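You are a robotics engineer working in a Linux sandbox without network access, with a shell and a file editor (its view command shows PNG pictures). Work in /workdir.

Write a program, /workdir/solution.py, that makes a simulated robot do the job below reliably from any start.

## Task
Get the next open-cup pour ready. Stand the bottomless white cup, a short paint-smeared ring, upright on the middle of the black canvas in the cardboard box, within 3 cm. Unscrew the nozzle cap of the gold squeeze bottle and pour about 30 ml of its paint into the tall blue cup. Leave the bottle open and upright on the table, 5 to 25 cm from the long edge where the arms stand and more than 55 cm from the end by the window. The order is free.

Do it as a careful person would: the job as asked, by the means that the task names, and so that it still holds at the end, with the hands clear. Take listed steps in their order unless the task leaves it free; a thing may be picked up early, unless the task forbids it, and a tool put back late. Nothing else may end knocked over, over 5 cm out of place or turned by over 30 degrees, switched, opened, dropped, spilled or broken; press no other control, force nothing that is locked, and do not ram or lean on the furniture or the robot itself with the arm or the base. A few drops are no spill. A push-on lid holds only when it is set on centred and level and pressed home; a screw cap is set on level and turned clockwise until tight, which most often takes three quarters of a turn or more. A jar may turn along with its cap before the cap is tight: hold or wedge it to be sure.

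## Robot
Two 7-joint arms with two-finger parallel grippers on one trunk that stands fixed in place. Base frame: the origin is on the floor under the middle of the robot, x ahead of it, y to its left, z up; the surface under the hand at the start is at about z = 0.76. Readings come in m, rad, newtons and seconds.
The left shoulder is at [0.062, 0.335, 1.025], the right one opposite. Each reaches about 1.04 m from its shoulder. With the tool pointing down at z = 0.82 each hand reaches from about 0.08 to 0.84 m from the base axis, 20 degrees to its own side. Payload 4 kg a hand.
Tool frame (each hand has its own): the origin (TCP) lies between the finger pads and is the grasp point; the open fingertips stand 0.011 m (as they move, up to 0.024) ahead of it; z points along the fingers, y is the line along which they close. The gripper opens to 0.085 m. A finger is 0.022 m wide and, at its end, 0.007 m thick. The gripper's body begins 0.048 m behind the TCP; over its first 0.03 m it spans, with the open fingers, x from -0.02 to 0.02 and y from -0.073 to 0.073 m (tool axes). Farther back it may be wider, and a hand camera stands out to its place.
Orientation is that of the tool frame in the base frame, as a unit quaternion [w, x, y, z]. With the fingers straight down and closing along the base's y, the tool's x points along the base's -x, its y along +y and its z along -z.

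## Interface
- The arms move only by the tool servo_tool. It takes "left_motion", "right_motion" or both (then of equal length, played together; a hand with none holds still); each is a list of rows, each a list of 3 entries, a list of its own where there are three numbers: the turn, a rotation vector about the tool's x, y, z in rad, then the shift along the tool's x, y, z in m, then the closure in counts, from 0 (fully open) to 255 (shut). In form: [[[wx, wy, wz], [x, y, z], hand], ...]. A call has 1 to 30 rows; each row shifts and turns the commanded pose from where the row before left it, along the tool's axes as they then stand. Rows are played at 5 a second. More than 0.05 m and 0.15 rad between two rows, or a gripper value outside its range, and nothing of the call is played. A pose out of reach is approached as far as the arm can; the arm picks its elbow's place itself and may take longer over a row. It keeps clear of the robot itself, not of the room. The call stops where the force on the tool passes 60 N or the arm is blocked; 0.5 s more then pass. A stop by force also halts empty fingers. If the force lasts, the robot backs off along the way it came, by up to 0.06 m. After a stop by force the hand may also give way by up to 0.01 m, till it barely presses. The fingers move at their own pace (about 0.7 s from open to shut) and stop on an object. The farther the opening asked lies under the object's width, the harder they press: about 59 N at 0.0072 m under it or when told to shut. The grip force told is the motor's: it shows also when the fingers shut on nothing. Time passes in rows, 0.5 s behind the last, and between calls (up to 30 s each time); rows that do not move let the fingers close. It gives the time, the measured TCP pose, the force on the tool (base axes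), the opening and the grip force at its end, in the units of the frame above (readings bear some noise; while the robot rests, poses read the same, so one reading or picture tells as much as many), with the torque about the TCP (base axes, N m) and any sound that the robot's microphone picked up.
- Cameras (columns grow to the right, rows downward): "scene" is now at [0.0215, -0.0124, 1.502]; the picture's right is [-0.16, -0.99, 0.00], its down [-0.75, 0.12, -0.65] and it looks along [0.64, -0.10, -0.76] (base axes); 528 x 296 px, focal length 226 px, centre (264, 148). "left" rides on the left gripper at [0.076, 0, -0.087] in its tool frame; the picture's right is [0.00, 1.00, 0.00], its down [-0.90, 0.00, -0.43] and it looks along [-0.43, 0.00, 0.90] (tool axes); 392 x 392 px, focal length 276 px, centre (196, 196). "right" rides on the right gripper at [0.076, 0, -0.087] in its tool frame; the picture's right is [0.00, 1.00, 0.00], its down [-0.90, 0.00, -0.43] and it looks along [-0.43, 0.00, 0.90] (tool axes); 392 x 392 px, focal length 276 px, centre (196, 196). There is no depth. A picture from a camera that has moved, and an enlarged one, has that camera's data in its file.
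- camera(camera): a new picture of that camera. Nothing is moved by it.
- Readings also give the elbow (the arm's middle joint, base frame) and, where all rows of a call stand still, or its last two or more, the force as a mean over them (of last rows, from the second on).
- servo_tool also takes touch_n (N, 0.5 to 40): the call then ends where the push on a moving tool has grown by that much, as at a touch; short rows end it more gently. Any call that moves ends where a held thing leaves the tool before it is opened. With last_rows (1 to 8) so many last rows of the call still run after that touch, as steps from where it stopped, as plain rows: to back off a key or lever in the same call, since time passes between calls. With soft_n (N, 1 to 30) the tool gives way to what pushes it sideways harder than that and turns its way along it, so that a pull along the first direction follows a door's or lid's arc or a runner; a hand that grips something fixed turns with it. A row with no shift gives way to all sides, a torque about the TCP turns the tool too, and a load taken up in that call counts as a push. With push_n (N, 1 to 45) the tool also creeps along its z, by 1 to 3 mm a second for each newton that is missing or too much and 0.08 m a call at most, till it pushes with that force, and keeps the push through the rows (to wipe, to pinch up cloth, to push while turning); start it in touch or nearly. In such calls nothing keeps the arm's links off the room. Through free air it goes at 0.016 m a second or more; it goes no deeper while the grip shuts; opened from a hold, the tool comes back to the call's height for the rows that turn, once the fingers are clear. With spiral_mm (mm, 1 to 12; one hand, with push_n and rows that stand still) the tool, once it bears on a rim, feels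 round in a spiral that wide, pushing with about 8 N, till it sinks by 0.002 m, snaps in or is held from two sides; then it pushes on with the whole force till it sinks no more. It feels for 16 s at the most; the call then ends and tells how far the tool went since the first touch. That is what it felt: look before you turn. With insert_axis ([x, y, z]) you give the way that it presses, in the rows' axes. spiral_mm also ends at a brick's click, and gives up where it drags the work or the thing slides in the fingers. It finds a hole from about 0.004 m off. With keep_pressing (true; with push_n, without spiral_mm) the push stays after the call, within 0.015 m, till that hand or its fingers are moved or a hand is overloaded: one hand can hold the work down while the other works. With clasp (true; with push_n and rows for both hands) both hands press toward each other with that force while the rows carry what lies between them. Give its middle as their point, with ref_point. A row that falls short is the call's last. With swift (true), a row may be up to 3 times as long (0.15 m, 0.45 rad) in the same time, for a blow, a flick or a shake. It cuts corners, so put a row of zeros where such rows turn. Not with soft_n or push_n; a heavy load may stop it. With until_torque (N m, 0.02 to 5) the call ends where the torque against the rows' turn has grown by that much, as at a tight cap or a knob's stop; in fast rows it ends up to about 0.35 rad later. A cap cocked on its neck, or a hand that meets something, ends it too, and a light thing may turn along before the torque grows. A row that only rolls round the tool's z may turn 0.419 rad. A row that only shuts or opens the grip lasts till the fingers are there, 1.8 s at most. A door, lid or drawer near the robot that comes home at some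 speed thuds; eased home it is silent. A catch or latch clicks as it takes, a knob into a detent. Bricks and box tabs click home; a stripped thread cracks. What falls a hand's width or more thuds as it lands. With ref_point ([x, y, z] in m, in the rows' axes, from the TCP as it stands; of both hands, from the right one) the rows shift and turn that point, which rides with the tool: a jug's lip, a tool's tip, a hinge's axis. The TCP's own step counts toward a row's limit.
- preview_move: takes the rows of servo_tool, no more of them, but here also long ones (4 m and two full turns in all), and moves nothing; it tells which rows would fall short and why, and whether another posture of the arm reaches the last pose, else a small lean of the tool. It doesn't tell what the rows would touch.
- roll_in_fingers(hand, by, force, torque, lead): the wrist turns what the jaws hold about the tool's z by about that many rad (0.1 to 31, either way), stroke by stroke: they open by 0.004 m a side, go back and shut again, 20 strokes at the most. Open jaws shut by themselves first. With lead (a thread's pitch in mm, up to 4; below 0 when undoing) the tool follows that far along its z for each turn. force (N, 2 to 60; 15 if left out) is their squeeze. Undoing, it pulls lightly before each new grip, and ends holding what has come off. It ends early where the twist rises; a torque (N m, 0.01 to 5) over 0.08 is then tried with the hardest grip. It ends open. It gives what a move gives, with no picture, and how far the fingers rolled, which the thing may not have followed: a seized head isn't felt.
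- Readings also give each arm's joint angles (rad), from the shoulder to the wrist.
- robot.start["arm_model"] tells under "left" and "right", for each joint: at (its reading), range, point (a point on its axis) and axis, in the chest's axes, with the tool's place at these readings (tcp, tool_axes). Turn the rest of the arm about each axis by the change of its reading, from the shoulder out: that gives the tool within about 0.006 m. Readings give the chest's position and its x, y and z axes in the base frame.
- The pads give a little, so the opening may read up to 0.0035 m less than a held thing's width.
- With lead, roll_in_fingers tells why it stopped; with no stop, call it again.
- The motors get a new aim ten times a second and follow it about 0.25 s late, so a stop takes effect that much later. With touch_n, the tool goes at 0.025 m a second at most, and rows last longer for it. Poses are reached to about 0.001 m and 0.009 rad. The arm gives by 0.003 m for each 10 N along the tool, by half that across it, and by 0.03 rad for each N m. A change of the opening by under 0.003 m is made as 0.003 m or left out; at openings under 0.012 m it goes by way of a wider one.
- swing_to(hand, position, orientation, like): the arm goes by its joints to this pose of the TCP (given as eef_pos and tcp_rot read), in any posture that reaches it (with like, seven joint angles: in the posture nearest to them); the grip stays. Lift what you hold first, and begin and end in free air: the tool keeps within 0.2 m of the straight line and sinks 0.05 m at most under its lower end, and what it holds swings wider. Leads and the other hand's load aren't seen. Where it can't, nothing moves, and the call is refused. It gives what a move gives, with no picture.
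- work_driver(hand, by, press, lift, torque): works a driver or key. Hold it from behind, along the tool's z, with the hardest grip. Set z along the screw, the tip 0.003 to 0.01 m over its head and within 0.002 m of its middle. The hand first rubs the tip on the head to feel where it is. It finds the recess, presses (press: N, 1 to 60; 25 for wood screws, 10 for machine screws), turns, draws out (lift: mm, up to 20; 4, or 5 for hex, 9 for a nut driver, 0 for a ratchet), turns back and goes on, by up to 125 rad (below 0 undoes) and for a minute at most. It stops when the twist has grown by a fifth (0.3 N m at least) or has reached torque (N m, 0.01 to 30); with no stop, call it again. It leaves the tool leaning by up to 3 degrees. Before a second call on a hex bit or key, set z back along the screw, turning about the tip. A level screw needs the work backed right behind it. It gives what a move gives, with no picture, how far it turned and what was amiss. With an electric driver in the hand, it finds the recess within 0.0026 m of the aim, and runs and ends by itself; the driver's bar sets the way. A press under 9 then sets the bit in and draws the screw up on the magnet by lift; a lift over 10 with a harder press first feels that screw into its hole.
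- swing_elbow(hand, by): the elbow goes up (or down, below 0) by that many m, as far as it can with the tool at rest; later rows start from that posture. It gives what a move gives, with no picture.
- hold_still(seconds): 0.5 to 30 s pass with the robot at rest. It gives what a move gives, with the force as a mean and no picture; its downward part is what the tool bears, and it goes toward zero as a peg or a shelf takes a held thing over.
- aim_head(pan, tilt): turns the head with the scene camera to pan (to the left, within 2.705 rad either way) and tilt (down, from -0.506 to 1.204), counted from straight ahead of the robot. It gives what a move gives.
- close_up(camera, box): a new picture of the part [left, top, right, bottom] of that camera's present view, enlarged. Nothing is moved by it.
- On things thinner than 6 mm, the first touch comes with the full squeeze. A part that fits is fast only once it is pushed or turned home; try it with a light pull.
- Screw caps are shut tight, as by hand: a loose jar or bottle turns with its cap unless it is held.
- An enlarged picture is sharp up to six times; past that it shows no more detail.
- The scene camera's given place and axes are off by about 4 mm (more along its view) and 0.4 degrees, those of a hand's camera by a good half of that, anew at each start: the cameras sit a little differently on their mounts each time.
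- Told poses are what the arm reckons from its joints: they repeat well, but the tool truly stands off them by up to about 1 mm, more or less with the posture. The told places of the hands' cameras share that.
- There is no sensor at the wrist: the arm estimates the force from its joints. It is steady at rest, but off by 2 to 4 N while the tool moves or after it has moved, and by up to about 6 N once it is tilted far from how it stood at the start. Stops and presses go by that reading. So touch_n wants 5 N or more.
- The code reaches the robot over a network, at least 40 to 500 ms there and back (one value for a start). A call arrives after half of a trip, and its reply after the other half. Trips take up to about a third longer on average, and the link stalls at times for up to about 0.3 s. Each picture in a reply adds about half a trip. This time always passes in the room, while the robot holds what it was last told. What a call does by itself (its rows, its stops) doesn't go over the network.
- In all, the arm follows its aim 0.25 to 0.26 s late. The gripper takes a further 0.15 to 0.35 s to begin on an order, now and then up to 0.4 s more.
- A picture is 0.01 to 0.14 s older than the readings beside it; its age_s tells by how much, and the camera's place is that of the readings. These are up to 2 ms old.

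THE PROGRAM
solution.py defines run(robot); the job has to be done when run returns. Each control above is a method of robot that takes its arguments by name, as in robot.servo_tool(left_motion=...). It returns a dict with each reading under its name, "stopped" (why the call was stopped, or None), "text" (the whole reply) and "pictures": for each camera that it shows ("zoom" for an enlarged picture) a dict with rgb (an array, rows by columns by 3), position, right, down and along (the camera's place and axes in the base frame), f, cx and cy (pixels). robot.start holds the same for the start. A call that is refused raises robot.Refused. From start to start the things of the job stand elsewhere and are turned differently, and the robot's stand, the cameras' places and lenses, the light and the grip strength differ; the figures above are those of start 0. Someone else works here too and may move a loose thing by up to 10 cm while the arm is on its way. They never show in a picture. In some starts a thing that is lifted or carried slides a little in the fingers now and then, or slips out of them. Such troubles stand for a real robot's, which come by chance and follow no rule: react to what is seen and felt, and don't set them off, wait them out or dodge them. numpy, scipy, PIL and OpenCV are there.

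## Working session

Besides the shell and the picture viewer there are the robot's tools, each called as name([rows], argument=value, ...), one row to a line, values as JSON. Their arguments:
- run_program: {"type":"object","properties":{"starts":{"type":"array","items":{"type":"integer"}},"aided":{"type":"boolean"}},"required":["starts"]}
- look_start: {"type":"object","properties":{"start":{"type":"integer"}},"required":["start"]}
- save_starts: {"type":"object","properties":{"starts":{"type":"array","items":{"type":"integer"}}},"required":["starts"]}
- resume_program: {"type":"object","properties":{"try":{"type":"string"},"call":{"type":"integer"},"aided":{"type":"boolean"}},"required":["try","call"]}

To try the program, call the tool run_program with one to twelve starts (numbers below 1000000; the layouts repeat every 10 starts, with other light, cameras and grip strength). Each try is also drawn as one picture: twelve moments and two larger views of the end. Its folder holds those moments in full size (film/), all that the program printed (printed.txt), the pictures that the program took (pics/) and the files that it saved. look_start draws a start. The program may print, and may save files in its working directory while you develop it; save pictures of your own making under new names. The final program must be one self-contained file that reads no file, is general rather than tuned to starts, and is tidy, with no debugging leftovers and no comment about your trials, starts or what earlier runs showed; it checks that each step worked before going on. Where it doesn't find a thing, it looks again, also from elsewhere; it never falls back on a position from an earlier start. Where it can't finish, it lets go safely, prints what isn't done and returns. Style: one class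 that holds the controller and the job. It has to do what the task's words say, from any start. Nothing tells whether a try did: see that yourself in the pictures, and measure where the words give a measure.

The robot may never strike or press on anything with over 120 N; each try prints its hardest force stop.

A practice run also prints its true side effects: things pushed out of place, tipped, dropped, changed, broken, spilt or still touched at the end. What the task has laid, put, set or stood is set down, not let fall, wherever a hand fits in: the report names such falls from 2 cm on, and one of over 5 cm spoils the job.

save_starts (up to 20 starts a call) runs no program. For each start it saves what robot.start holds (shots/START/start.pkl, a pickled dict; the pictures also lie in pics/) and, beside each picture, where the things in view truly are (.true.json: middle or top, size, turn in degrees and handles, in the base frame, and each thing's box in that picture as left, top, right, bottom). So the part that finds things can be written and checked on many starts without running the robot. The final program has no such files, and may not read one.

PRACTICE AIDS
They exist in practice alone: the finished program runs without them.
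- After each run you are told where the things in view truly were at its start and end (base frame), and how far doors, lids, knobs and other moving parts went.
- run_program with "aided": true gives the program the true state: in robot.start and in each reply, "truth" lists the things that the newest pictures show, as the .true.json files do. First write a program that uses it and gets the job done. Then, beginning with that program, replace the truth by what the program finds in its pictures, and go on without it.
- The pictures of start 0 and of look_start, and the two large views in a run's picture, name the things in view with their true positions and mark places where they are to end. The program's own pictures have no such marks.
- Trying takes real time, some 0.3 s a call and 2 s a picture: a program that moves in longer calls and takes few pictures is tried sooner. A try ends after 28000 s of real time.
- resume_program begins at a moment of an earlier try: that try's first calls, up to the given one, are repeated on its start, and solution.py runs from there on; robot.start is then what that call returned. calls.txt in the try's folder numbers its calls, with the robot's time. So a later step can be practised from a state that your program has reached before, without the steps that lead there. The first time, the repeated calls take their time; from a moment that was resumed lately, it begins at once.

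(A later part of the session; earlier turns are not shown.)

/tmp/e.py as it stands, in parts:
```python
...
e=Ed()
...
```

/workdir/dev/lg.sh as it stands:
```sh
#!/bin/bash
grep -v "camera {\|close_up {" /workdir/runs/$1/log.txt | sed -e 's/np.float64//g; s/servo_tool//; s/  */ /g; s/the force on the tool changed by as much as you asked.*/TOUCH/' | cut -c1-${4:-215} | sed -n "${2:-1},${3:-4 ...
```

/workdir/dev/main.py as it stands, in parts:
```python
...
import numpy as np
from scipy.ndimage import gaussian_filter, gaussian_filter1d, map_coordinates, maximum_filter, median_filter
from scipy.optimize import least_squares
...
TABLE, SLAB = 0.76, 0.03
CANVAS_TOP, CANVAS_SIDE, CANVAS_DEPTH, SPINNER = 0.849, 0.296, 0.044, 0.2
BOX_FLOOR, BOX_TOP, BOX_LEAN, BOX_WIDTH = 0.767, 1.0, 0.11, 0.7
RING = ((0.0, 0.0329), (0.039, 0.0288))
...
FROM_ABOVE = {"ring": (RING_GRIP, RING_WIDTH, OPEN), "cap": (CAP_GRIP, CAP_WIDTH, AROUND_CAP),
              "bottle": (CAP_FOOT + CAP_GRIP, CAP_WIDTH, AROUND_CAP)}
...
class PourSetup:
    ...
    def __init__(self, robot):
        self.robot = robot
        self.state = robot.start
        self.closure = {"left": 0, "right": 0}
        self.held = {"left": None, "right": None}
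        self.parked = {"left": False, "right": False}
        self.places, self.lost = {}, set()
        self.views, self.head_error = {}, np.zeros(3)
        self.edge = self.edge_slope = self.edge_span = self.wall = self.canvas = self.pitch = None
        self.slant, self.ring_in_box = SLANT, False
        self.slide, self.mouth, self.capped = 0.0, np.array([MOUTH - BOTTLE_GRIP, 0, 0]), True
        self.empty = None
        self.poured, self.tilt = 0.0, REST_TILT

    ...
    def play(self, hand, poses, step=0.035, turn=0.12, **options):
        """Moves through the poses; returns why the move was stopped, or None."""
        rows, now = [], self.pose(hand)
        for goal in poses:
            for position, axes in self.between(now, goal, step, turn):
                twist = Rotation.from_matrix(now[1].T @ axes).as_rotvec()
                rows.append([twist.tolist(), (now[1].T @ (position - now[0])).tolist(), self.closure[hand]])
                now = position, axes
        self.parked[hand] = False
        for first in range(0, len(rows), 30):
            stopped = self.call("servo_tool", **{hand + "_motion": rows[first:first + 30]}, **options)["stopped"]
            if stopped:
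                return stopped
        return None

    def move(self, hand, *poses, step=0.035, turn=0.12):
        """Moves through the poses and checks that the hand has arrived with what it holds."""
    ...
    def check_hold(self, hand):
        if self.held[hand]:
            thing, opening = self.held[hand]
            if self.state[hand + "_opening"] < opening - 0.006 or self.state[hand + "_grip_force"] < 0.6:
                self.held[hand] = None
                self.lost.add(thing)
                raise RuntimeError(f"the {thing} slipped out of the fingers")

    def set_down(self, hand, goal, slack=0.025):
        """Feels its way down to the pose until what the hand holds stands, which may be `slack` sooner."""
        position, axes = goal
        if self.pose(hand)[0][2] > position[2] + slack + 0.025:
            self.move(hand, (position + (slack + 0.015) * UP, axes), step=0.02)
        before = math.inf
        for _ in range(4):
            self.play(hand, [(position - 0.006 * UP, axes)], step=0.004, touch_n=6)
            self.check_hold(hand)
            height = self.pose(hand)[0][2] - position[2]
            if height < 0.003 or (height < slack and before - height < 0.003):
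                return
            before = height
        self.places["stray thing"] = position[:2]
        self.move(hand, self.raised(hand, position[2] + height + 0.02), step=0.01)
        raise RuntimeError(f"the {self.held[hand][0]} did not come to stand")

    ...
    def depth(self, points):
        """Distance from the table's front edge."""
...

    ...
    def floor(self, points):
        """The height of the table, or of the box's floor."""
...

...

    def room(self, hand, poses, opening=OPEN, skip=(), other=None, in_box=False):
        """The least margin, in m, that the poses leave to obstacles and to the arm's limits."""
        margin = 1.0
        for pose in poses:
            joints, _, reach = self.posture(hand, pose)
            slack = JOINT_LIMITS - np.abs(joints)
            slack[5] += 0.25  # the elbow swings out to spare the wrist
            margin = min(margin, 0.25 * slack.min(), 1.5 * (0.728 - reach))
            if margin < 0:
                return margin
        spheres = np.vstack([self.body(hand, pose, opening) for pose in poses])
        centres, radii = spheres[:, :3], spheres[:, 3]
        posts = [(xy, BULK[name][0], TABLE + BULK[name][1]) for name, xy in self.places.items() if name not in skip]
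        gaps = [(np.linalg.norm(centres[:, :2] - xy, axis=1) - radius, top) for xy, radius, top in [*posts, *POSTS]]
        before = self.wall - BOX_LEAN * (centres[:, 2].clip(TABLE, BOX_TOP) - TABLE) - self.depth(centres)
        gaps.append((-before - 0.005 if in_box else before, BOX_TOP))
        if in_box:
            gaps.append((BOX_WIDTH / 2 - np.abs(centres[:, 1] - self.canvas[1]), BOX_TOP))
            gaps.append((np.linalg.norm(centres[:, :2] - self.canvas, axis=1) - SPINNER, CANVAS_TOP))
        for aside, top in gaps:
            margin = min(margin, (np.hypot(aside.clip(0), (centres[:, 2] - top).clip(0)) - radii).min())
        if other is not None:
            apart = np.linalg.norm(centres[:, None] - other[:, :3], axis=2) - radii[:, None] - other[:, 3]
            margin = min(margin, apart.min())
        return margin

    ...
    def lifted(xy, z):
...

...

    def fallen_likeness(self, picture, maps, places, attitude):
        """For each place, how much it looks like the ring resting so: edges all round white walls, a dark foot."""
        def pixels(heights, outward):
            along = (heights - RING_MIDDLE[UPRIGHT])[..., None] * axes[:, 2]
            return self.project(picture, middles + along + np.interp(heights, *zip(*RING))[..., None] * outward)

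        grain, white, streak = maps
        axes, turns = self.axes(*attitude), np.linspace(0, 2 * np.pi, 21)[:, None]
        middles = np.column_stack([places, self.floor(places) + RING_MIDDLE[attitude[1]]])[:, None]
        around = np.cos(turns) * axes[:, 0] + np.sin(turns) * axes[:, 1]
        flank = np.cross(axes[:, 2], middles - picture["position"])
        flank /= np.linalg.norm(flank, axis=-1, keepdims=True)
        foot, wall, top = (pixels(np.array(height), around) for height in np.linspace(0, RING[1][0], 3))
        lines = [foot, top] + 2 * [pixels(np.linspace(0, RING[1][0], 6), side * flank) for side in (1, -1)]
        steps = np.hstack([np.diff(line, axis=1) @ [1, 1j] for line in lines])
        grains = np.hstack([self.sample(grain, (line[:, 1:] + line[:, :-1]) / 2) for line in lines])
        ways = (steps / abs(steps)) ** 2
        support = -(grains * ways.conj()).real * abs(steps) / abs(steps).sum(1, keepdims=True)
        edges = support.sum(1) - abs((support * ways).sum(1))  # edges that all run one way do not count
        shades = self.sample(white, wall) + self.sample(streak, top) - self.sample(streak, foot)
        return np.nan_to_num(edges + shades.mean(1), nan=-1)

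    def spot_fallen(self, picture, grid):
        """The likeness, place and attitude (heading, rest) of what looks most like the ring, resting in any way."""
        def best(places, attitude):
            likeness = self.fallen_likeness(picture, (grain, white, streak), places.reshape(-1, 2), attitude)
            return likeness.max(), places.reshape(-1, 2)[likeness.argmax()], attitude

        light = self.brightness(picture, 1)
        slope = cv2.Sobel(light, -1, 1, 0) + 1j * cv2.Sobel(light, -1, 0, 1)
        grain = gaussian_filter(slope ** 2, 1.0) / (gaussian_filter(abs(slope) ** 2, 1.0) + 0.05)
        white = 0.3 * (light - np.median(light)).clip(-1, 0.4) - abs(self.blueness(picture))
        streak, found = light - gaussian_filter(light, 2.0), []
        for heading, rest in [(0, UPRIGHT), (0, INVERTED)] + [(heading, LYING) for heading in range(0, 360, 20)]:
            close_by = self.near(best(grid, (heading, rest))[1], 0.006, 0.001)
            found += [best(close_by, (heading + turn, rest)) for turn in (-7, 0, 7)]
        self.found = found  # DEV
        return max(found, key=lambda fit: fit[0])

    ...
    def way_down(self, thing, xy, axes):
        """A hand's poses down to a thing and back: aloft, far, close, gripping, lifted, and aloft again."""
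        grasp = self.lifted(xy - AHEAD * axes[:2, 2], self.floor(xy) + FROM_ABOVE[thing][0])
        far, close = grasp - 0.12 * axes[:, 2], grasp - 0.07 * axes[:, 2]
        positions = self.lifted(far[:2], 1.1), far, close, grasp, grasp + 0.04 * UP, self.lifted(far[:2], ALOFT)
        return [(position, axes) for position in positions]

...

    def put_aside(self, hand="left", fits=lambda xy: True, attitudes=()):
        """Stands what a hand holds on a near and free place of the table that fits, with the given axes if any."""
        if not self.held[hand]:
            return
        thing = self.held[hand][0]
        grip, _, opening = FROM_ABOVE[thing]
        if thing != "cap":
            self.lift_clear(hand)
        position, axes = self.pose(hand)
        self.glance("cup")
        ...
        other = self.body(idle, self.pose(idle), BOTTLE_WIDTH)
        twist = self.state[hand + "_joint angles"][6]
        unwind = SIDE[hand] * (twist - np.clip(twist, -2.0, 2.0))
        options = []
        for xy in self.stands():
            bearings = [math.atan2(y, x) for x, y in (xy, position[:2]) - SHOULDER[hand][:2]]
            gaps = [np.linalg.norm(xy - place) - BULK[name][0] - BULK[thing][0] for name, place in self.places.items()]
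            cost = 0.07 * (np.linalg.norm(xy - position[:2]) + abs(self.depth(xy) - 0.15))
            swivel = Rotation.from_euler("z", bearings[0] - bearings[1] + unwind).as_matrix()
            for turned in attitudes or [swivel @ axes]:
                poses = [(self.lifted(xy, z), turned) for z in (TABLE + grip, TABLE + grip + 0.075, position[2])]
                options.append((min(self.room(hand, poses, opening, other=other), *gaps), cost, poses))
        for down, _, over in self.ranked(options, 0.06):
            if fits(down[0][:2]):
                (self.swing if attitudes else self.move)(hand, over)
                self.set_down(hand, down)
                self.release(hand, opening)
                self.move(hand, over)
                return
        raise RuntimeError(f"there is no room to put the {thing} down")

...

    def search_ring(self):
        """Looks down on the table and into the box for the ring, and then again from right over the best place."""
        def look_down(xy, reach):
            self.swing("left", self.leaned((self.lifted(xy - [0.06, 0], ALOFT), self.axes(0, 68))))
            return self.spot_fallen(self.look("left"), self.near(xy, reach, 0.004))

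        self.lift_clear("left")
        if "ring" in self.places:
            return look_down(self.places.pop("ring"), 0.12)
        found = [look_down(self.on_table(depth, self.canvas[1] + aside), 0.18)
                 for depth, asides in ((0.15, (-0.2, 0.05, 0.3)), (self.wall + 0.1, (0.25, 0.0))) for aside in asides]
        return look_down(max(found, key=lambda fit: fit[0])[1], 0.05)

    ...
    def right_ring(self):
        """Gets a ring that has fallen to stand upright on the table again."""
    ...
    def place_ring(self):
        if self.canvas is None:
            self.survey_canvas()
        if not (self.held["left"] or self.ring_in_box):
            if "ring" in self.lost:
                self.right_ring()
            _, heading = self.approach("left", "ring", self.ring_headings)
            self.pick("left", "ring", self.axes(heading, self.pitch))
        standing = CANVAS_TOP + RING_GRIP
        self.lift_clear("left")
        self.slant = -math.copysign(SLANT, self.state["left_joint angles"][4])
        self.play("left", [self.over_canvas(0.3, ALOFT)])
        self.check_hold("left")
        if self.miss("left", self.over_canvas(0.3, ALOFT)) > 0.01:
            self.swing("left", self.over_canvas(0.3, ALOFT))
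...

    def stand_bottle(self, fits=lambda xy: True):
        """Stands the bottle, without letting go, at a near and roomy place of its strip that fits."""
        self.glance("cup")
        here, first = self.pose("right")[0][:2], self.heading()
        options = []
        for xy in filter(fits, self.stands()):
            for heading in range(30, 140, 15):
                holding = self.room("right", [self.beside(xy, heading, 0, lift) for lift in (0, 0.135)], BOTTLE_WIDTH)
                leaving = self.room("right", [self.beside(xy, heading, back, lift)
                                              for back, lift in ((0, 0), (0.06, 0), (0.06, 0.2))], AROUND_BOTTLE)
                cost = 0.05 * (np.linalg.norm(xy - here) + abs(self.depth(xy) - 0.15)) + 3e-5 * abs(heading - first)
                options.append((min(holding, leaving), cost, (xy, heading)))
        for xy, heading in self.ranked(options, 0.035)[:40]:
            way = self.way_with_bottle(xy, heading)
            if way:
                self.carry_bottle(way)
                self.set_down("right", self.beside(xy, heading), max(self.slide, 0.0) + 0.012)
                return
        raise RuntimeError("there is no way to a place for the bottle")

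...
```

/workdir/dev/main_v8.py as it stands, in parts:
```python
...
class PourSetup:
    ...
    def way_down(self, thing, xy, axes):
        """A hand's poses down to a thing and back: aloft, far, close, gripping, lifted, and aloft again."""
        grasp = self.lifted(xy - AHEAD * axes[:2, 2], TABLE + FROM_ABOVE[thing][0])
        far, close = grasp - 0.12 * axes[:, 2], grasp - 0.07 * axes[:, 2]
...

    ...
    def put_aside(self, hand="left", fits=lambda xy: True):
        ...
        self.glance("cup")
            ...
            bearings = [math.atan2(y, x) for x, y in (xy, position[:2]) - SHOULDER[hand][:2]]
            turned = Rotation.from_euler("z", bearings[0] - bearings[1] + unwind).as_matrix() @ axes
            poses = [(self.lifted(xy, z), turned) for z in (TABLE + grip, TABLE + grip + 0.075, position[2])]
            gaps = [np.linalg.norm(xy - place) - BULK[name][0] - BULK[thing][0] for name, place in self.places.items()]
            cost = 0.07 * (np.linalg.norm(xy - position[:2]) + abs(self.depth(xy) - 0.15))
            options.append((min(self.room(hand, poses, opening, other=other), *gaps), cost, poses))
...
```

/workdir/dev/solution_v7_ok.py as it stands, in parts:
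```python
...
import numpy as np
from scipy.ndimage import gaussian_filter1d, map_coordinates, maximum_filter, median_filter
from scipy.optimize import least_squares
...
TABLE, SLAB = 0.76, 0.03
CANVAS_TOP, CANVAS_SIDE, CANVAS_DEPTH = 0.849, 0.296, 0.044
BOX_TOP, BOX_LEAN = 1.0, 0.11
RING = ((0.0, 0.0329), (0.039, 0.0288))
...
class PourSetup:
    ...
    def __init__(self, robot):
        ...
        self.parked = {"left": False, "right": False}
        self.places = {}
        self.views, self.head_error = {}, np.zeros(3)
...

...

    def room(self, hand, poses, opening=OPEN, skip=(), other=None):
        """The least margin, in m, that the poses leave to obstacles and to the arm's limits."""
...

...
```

```bash
cd /workdir; cat > /tmp/tab.py <<'E'
import glob,re
rows=[]
for f in sorted(glob.glob('runs/*/log.txt')):
    L=open(f).read().split('\n'); i=0
    while i<len(L):
        l=L[i]
        if 'take>grip' in l and ' left ' in l and 'take>grip' not in L[i+1]:
            m=re.search(r'op ([\d.]+) ([\d.]+)',l); op,F=float(m[1]),float(m[2])
            if 0.049<op<0.066:
                out='?';rels=[]
                for j in range(i+1,len(L)):
                    r=re.search(r'REL (\S+ \S+ \S+)',L[j])
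                    if r: rels.append(r[1])
                    if L[j].startswith('DROP'): out='drop';break
                    if 'ring slipped' in L[j]: out='SLIP';break
                    if 'release>grip' in L[j]: out='ok';break
                rows.append((f.split('/')[1],op,F,out,j-i,rels[:1],rels[-2:]))
        i+=1
print(len(rows),{o:sum(r[3]==o for r in rows) for o in('ok','drop','SLIP','?')})
for r in rows:
    if r[3]=='SLIP': print(r)
import numpy as np
F=np.array([r[2] for r in rows]);S=np.array([r[3]=='SLIP' for r in rows])
for a,b in((0,10),(10,14),(14,18),(18,22),(22,26),(26,99)): k=(F>=a)&(F<b); print(a,b,k.sum(),S[k].sum())
E
python /tmp/tab.py
```

```text
146 {'ok': 116, 'drop': 20, 'SLIP': 9, '?': 1}
('012_start33', 0.0567, 4.5, 'SLIP', 10, [], [])
('012_start36', 0.0569, 4.9, 'SLIP', 14, [], [])
('019_start50', 0.0525, 22.6, 'SLIP', 2, ['-42 1 59'], ['-42 1 59'])
('032_start242', 0.0532, 22.3, 'SLIP', 11, ['-3 -2 -3'], ['-3 -1 -2', '880 25 506'])
('032_start245', 0.0505, 11.4, 'SLIP', 5, ['-3 88 209'], ['-3 88 209'])
('033_start240', 0.0511, 12.9, 'SLIP', 3, ['17 115 195'], ['17 115 195'])
('033_start242', 0.052, 16.3, 'SLIP', 3, ['-27 53 444'], ['-27 53 444'])
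('033_start245', 0.0519, 17.3, 'SLIP', 2, ['-18 -0 24'], ['-18 -0 24'])
('033_start248', 0.0524, 23.8, 'SLIP', 2, ['-31 0 35'], ['-31 0 35'])
0 10 13 2
10 14 3 2
14 18 4 2
18 22 37 0
22 26 66 3
26 99 23 0
```

```bash
cd /workdir; sed -n '/DROP/,$p' runs/033_start240/log.txt | grep -v "camera {\|close_up {\|look_down>swing\|aim_head" | sed -e 's/np.float64//g; s/servo_tool//; s/  */ /g; s/q \[[^]]*\] el [0-9.]* //; s/F \[[^]]*\]//' | cut -c1-170 | sed -n '14,125p'
```

```text
46 112.6 turn_ring>turn_ring>grip left [0.682, 0.2475, 1.1001]  op 0.0847 0.0 
47 115.5 turn_ring>turn_ring>move left [0.6808, 0.246, 0.9086]  op 0.0847 0.1 
48 116.6 turn_ring>reach_for>move left [0.682, 0.2328, 0.8603]  op 0.0847 0.1 
49 120.2 turn_ring>turn_ring>reach_for left [0.6823, 0.2135, 0.7929]  op 0.0847 0.1 
50 122.5 reach_for>take>grip left [0.683, 0.2136, 0.7952]  op 0.0528 28.8 
51 123.5 reach_for>take>grip left [0.683, 0.2136, 0.7952]  op 0.0528 29.0 
52 128.4 turn_ring>turn_ring>move left [0.6814, 0.2478, 1.0983]  op 0.0528 28.0 REL 2 -0 8 
53 129.5 put_aside>lift_clear>move left [0.6584, 0.2473, 1.12]  op 0.0528 28.5 REL 1 -0 9 
 spot cup [0.436 0.0213] [0.89] err [-3.971 -7.7059] true [0.44 0.029 0.815]
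55 140.8 turn_ring>put_aside>swing swing_to left [0.4242, 0.2502, 1.1202]  op 0.0528 28.1 REL 1 0 8 
56 144.5 put_aside>set_down>move left [0.4244, 0.251, 0.8261]  op 0.0528 27.8 REL 2 0 8 
57 147.0 turn_ring>put_aside>set_down left [0.4234, 0.2502, 0.8001]  op 0.0528 28.1 REL 2 1 8 stopped in row 9 (left hand): the force on the tool changed by as much as wa
58 148.2 turn_ring>put_aside>set_down left [0.4234, 0.2499, 0.7998]  op 0.0528 27.9 REL 2 0 8 stopped in row 2 (left hand): the force on the tool changed by as much as wa
 MOVED bottomless plastic cup [0.424, 0.244, 0.794] -> [0.429, 0.206, 0.779] tilt 180
59 149.7 put_aside>release>grip left [0.4235, 0.2499, 0.7998]  op 0.0851 0.0 
60 152.4 turn_ring>put_aside>move left [0.4249, 0.2493, 1.1203]  op 0.0851 0.1 
 fallen 0.84 (7, 90) next 0.83 err [-1. -2.] tilt 180
63 168.3 turn_ring>turn_ring>swing swing_to left [0.3641, 0.1779, 1.0995]  op 0.0851 0.1 
64 169.2 turn_ring>turn_ring>grip left [0.364, 0.178, 1.0999]  op 0.0851 0.0 
65 172.2 turn_ring>turn_ring>move left [0.365, 0.1777, 0.8875]  op 0.0851 0.0 
66 173.4 turn_ring>reach_for>move left [0.3897, 0.1885, 0.8453]  op 0.0851 0.0 
67 176.9 turn_ring>turn_ring>reach_for left [0.4248, 0.2024, 0.7863]  op 0.0851 0.0 
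68 179.7 reach_for>take>grip left [0.4242, 0.2024, 0.7883]  op 0.0528 29.1 
69 180.6 reach_for>take>grip left [0.4242, 0.2024, 0.7883]  op 0.0528 28.2 
70 186.0 turn_ring>turn_ring>move left [0.3661, 0.1788, 1.0992]  op 0.0553 7.9 REL -4 2 10 
71 187.1 put_aside>lift_clear>move left [0.3667, 0.1785, 1.1196]  op 0.0517 27.3 REL -8 0 -6 
 spot cup [0.4364 0.0215] [0.97] err [-3.5639 -7.5318] true [0.44 0.029 0.815]
73 192.1 turn_ring>put_aside>swing swing_to left [0.4244, 0.1902, 1.1196]  op 0.0517 26.1 REL -8 -0 -6 
74 195.8 put_aside>set_down>move left [0.4243, 0.1894, 0.8264]  op 0.0517 25.9 REL -8 -0 -6 
75 198.7 turn_ring>put_aside>set_down left [0.4245, 0.1896, 0.7921]  op 0.0517 25.6 REL -8 -0 -5 stopped in row 11 (left hand): the force on the tool changed by as much a
76 199.9 turn_ring>put_aside>set_down left [0.4245, 0.1894, 0.7921]  op 0.0517 25.5 REL -8 -0 -5 stopped in row 2 (left hand): the force on the tool changed by as much as
 MOVED bottomless plastic cup [0.423, 0.199, 0.792] -> [0.418, 0.217, 0.789] tilt 98
77 201.2 put_aside>release>grip left [0.4245, 0.1894, 0.7921]  op 0.0851 0.1 
78 204.0 turn_ring>put_aside>move left [0.4237, 0.1914, 1.1199]  op 0.0851 0.1 
 fallen 0.80 (280, 8) next 0.49 err [ 1. -5.] tilt 98
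81 219.2 turn_ring>turn_ring>swing swing_to left [0.4304, 0.1439, 1.0999]  op 0.0851 0.0 
82 220.1 turn_ring>turn_ring>grip left [0.4303, 0.1444, 1.0999]  op 0.0851 0.1 
83 223.0 turn_ring>turn_ring>move left [0.4307, 0.1442, 0.8869]  op 0.0851 0.0 
84 224.2 turn_ring>reach_for>move left [0.4256, 0.1711, 0.8451]  op 0.0851 0.1 
85 227.7 turn_ring>turn_ring>reach_for left [0.4188, 0.2088, 0.7865]  op 0.0851 0.0 
86 229.3 reach_for>take>grip left [0.4189, 0.2085, 0.7876]  op 0.0511 12.7 
87 230.2 reach_for>take>grip left [0.4188, 0.2085, 0.7875]  op 0.0511 12.9 
88 233.1 turn_ring>turn_ring>move left [0.4309, 0.1442, 0.9356]  op 0.0471 0.1 REL 17 115 195 stopped in row 12 (left hand): the held thing left the tool; the commanded p
 SOUND heard: thud
TROUBLE the ring slipped out of the fingers
 MOVED bottomless plastic cup [0.524, 0.282, 0.781] -> [0.526, 0.279, 0.779] tilt 180
92 235.5 park>grip left [0.4309, 0.1443, 0.9356]  op 0.0752 0.1 
93 237.4 park>lift_clear>move left [0.43, 0.1447, 1.1205]  op 0.0752 0.1 
94 249.7 park>swing swing_to left [0.3799, 0.4599, 1.1495]  op 0.0752 0.0 
 fallen 0.41 (0, 90) next 0.41 err [ -69. -447.] tilt 180
 fallen 0.75 (-7, 90) next 0.55 err [-2. -6.] tilt 180
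 fallen 0.76 (0, 90) next 0.60 err [-3. -2.] tilt 180
 fallen 0.43 (-7, -90) next 0.40 err [-12. -3.] tilt 180
 fallen 0.41 (0, 8) next 0.40 err [ -6. -345.] tilt 180
 fallen 0.83 (0, -90) next 0.83 err [ 0. -3.] tilt 180
107 301.4 right_ring>park>swing swing_to left [0.3801, 0.4602, 1.1505]  op 0.0752 0.0 
 spot ring [0.5122 0.2638] [0.89] err [-13.8351 -15.2497] true [0.526 0.279 0.779]
 spot ring [0.5129 0.2653] [0.92] err [-13.0953 -13.7422] true [0.526 0.279 0.779]
 spot bottle [ 0.4378 -0.17 ] [0.82] err [ 0.8047 -7.0443] true [ 0.437 -0.163 0.839]
 spot cup [0.4358 0.0214] [0.89] err [-4.1548 -7.6059] true [0.44 0.029 0.815]
 approach ring (array([0.5129, 0.2653]), 30)
 pick left ring z [ 0.6436 0.3716 -0.6691] x [0.5795 0.3346 0.7431] room 0.016372460353512655
111 318.6 pick>pick>swing swing_to left [0.4314, 0.2182, 1.1004]  op 0.0752 0.0 
112 319.7 pick>pick>grip left [0.4312, 0.2183, 1.1002]  op 0.0851 0.0 
113 321.8 pick>pick>move left [0.4307, 0.2188, 0.8663]  op 0.0851 0.1 
 spot ring [0.5195 0.2714] [0.9] err [-6.5267 -7.5992] true [0.526 0.279 0.779]
115 323.3 pick>pick>move left [0.4702, 0.2434, 0.8335]  op 0.0851 0.0 
 spot ring [0.52 0.2734] [0.92] err [-5.9822 -5.6343] true [0.526 0.279 0.779]
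117 324.6 pick>reach_for>move left [0.4712, 0.2439, 0.8337]  op 0.0851 0.0 
118 328.1 pick>pick>reach_for left [0.5162, 0.2708, 0.7867]  op 0.0851 0.0 
 MOVED bottomless plastic cup [0.526, 0.279, 0.779] -> [0.529, 0.278, 0.779] tilt 180
119 330.4 reach_for>take>grip left [0.5163, 0.2707, 0.7883]  op 0.0517 21.2 
120 331.4 reach_for>take>grip left [0.5163, 0.2708, 0.7883]  op 0.0517 21.3 
121 333.0 pick>pick>move left [0.5151, 0.2702, 0.8253]  op 0.0511 18.7 REL 5 -0 16 
122 335.6 pick>pick>move left [0.4391, 0.2271, 1.1199]  op 0.0511 18.0 REL 5 0 15 
123 337.8 place_ring left [0.5963, 0.0765, 1.1206]  op 0.0507 16.6 REL 6 1 15 
 canvas [0.9125 0.0445] [ 0.4971 42.8438] err [-5.5 -2.5]
125 340.4 place_ring>move left [0.7888, 0.06, 1.0001]  op 0.0507 17.0 REL 6 0 14 
126 342.7 place_ring>move left [0.9065, 0.0436, 0.9134]  op 0.0507 16.7 REL 6 -0 14 
127 345.6 place_ring>set_down left [0.907, 0.0452, 0.8715]  op 0.0507 17.4 REL 6 0 15 
128 347.4 place_ring>release>grip left [0.907, 0.0455, 0.8695]  op 0.0847 0.1 
129 349.3 place_ring>move left [0.8576, 0.0513, 0.9201]  op 0.0847 0.0 
130 350.8 place_ring>move left [0.7885, 0.0597, 1.0002]  op 0.0847 0.0 
 spot ring None [0.56] err None true [0.922 0.044 0.868]
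TROUBLE the ring is not seen upright on the canvas
135 353.8 park>lift_clear>move left [0.7891, 0.0588, 1.1197]  op 0.0847 0.1 
136 370.6 park>swing swing_to left [0.3806, 0.4598, 1.1503]  op 0.0847 0.1 
 spot ring None [0.46] err None true [0.922 0.044 0.868]
 spot ring None [0.46] err None true [0.922 0.044 0.868]
 spot ring None [0.46] err None true [0.922 0.044 0.868]
 spot ring None [0.44] err None true [0.922 0.044 0.868]
 spot ring None [0.19] err None true [0.922 0.044 0.868]
TROUBLE the ring was not found
 fallen 0.42 (0, 90) next 0.40 err [-465. -217.] tilt 180
 fallen 0.43 (93, 8) next 0.30 err [-678. -90.] tilt 180
 fallen 0.55 (87, 8) next 0.34 err [-677. 241.] tilt 180
 fallen 0.37 (133, 8) next 0.35 err [-152. 109.] tilt 180
 fallen 0.44 (7, 8) next 0.37 err [-401. 119.] tilt 180
 fallen 0.16 (180, 8) next 0.12 err [-632. 292.] tilt 180
160 434.5 right_ring>park>swing swing_to left [0.3802, 0.4606, 1.1504]  op 0.0847 0.0 
 spot ring None [0.46] err None true [0.922 0.044 0.868]
 spot ring None [0.41] err None true [0.922 0.044 0.868]
 spot ring None [0.46] err None true [0.922 0.044 0.868]
 spot ring None [0.43] err None true [0.922 0.044 0.868]
 spot ring None [0.17] err None true [0.922 0.044 0.868]
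TROUBLE the ring was not found
 fallen 0.41 (0, 90) next 0.40 err [-465. -216.] tilt 180
 fallen 0.46 (93, 8) next 0.30 err [-678. -93.] tilt 180
 fallen 0.52 (87, 8) next 0.35 err [-677. 241.] tilt 180
 fallen 0.38 (87, 8) next 0.38 err [-413. 106.] tilt 180
 fallen 0.42 (7, 8) next 0.37 err [-401. 118.] tilt 180
 fallen 0.17 (180, 8) next 0.12 err [-632. 294.] tilt 180
```

```bash
cd /workdir/dev; cp main.py main_v9b.py; cat ed.py; python - <<'E'
import re
s=open('main.py').read()
def rep(a,b):
    global s
    assert s.count(a)==1,(s.count(a),a); s=s.replace(a,b)
def drop(name):
    global s
    m=re.search(r'    def %s\(.*?\n\n(?=    (def |@|# -))'%name,s,re.S); s=s[:m.start()]+s[m.end():]
for n in('floor','fallen_likeness','spot_fallen','leaned','search_ring','turn_ring','right_ring'): drop(n)
s=re.sub(r'# How the ring can come to rest.*?\n\n','',s,flags=re.S)
rep("self.places, self.lost = {}, set()","self.places = {}")
rep("                self.lost.add(thing)\n                raise","                raise")
rep("        self.lost.add(thing)\n","")
rep('''            if "ring" in self.lost:
                self.right_ring()
''','')
rep(", other=None, in_box=False):",", other=None):")
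rep('''        gaps.append((-before - 0.005 if in_box else before, BOX_TOP))
        if in_box:
            gaps.append((BOX_WIDTH / 2 - np.abs(centres[:, 1] - self.canvas[1]), BOX_TOP))
            gaps.append((np.linalg.norm(centres[:, :2] - self.canvas, axis=1) - SPINNER, CANVAS_TOP))
''','''        gaps.append((before, BOX_TOP))
''')
rep("self.floor(xy) + FROM_ABOVE","TABLE + FROM_ABOVE")
rep('''CANVAS_TOP, CANVAS_SIDE, CANVAS_DEPTH, SPINNER = 0.849, 0.296, 0.044, 0.2
BOX_FLOOR, BOX_TOP, BOX_LEAN, BOX_WIDTH = 0.767, 1.0, 0.11, 0.7''','''CANVAS_TOP, CANVAS_SIDE, CANVAS_DEPTH = 0.849, 0.296, 0.044
BOX_TOP, BOX_LEAN = 1.0, 0.11''')
rep("import gaussian_filter, gaussian_filter1d","import gaussian_filter1d")
rep('''fits=lambda xy: True, attitudes=()):
        """Stands what a hand holds on a near and free place of the table that fits, with the given axes if any."""''','''fits=lambda xy: True):
        """Stands what a hand holds on a near and free place of the table that fits."""''')
rep('''            swivel = Rotation.from_euler("z", bearings[0] - bearings[1] + unwind).as_matrix()
            for turned in attitudes or [swivel @ axes]:
                poses = [(self.lifted(xy, z), turned) for z in (TABLE + grip, TABLE + grip + 0.075, position[2])]
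                options.append((min(self.room(hand, poses, opening, other=other), *gaps), cost, poses))
''','''            turned = Rotation.from_euler("z", bearings[0] - bearings[1] + unwind).as_matrix() @ axes
            poses = [(self.lifted(xy, z), turned) for z in (TABLE + grip, TABLE + grip + 0.075, position[2])]
            options.append((min(self.room(hand, poses, opening, other=other), *gaps), cost, poses))
''')
rep("(self.swing if attitudes else self.move)(hand, over)","self.move(hand, over)")
rep("slack=0.025","slack=0.02")
open('main.py','w').write(s)
E
./final.sh; diff ../runs/026_start121/solution.py ../solution.py
```

```text
import re
class Ed:
    def __init__(s,f='/workdir/dev/main.py'): s.f=f; s.s=open(f).read()
    def rep(s,old,new):
        assert s.s.count(old)==1,(s.s.count(old),old)
        s.s=s.s.replace(old,new)
    def method(s,name,new):
        m=re.search(r'    (?:@staticmethod\n    )?def '+name+r'\(.*?(?=\n    def |\n    @static|\n    # ---|\n\ndef run)',s.s,re.S)
        assert m,name
        s.s=s.s[:m.start()]+(new.strip('\n')+'\n' if new else '')+s.s[m.end()+(0 if new else 1):]
    def save(s): open(s.f,'w').write(s.s)
unread attrs set()
1147 lines
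47a48
> SLANT = 12  # degrees by which the hand is turned from its arm at the canvas, so that the wrist need not flip
63c64
<         self.ring_in_box = False
---
>         self.slant, self.ring_in_box = SLANT, False
245c246
<         if axes[2, 2] > -0.87 and (hand == "right" or abs(rolls[1]) > math.pi / 2):
---
>         if axes[2, 2] > -0.83 and (hand == "right" or abs(rolls[1]) > math.pi / 2):
302,303c303,305
<         wall = self.wall - BOX_LEAN * (centres[:, 2].clip(TABLE, BOX_TOP) - TABLE)
<         for aside, top in gaps + [(wall - self.depth(centres), BOX_TOP)]:
---
>         before = self.wall - BOX_LEAN * (centres[:, 2].clip(TABLE, BOX_TOP) - TABLE) - self.depth(centres)
>         gaps.append((before, BOX_TOP))
>         for aside, top in gaps:
670c672
<         """Stands what a hand holds from above on a near and free place of the table that fits."""
---
>         """Stands what a hand holds on a near and free place of the table that fits."""
686,687d687
<             turned = Rotation.from_euler("z", bearings[0] - bearings[1] + unwind).as_matrix() @ axes
<             poses = [(self.lifted(xy, z), turned) for z in (TABLE + grip, TABLE + grip + 0.075, position[2])]
689a690,691
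>             turned = Rotation.from_euler("z", bearings[0] - bearings[1] + unwind).as_matrix() @ axes
>             poses = [(self.lifted(xy, z), turned) for z in (TABLE + grip, TABLE + grip + 0.075, position[2])]
731,734c733,737
<         away = self.canvas - SHOULDER["left"][:2]
<         away /= np.linalg.norm(away)
<         axes = self.axes(math.degrees(math.atan2(away[1], away[0])), self.pitch)
<         return self.lifted((self.canvas if xy is None else xy) - back * away - AHEAD * axes[:2, 2], height), axes
---
>         x, y = self.canvas - SHOULDER["left"][:2]
>         heading = math.degrees(math.atan2(y, x)) + self.slant
>         axes = self.axes(heading, self.pitch)
>         short = back * self.axes(heading)[:2, 2] + AHEAD * axes[:2, 2]
>         return self.lifted((self.canvas if xy is None else xy) - short, height), axes
775c778,782
<         self.swing("left", self.over_canvas(0.3, ALOFT))
---
>         self.slant = -math.copysign(SLANT, self.state["left_joint angles"][4])
>         self.play("left", [self.over_canvas(0.3, ALOFT)])
>         self.check_hold("left")
>         if self.miss("left", self.over_canvas(0.3, ALOFT)) > 0.01:
>             self.swing("left", self.over_canvas(0.3, ALOFT))
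1059a1067,1070
>         across = self.pose("right")[0][1] > self.places["cup"][1] - 0.05  # the right arm is in the left one's way
>         if across:
>             self.park("left")
>             self.carry_bottle(way)
1061c1072
<         self.swing("left", self.watching(bearing, 0.1))
---
>         self.swing("left", self.watching(bearing, 0.15 if across else 0.1))
1063c1074,1075
<         self.carry_bottle(way)
---
>         if not across:
>             self.carry_bottle(way)
```

```bash
cd /workdir/dev; ./e <<'E'
e.rep("axes[2, 2] > -0.83","axes[2, 2] > -0.87")
e.rep('''        before = self.wall - BOX_LEAN * (centres[:, 2].clip(TABLE, BOX_TOP) - TABLE) - self.depth(centres)
        gaps.append((before, BOX_TOP))
        for aside, top in gaps:
''','''        wall = self.wall - BOX_LEAN * (centres[:, 2].clip(TABLE, BOX_TOP) - TABLE)
        for aside, top in gaps + [(wall - self.depth(centres), BOX_TOP)]:
''')
e.rep("Stands what a hand holds on a near","Stands what a hand holds from above on a near")
E
./final.sh; cp main.py main_v9.py
```

```text
unread attrs set()
1146 lines
```

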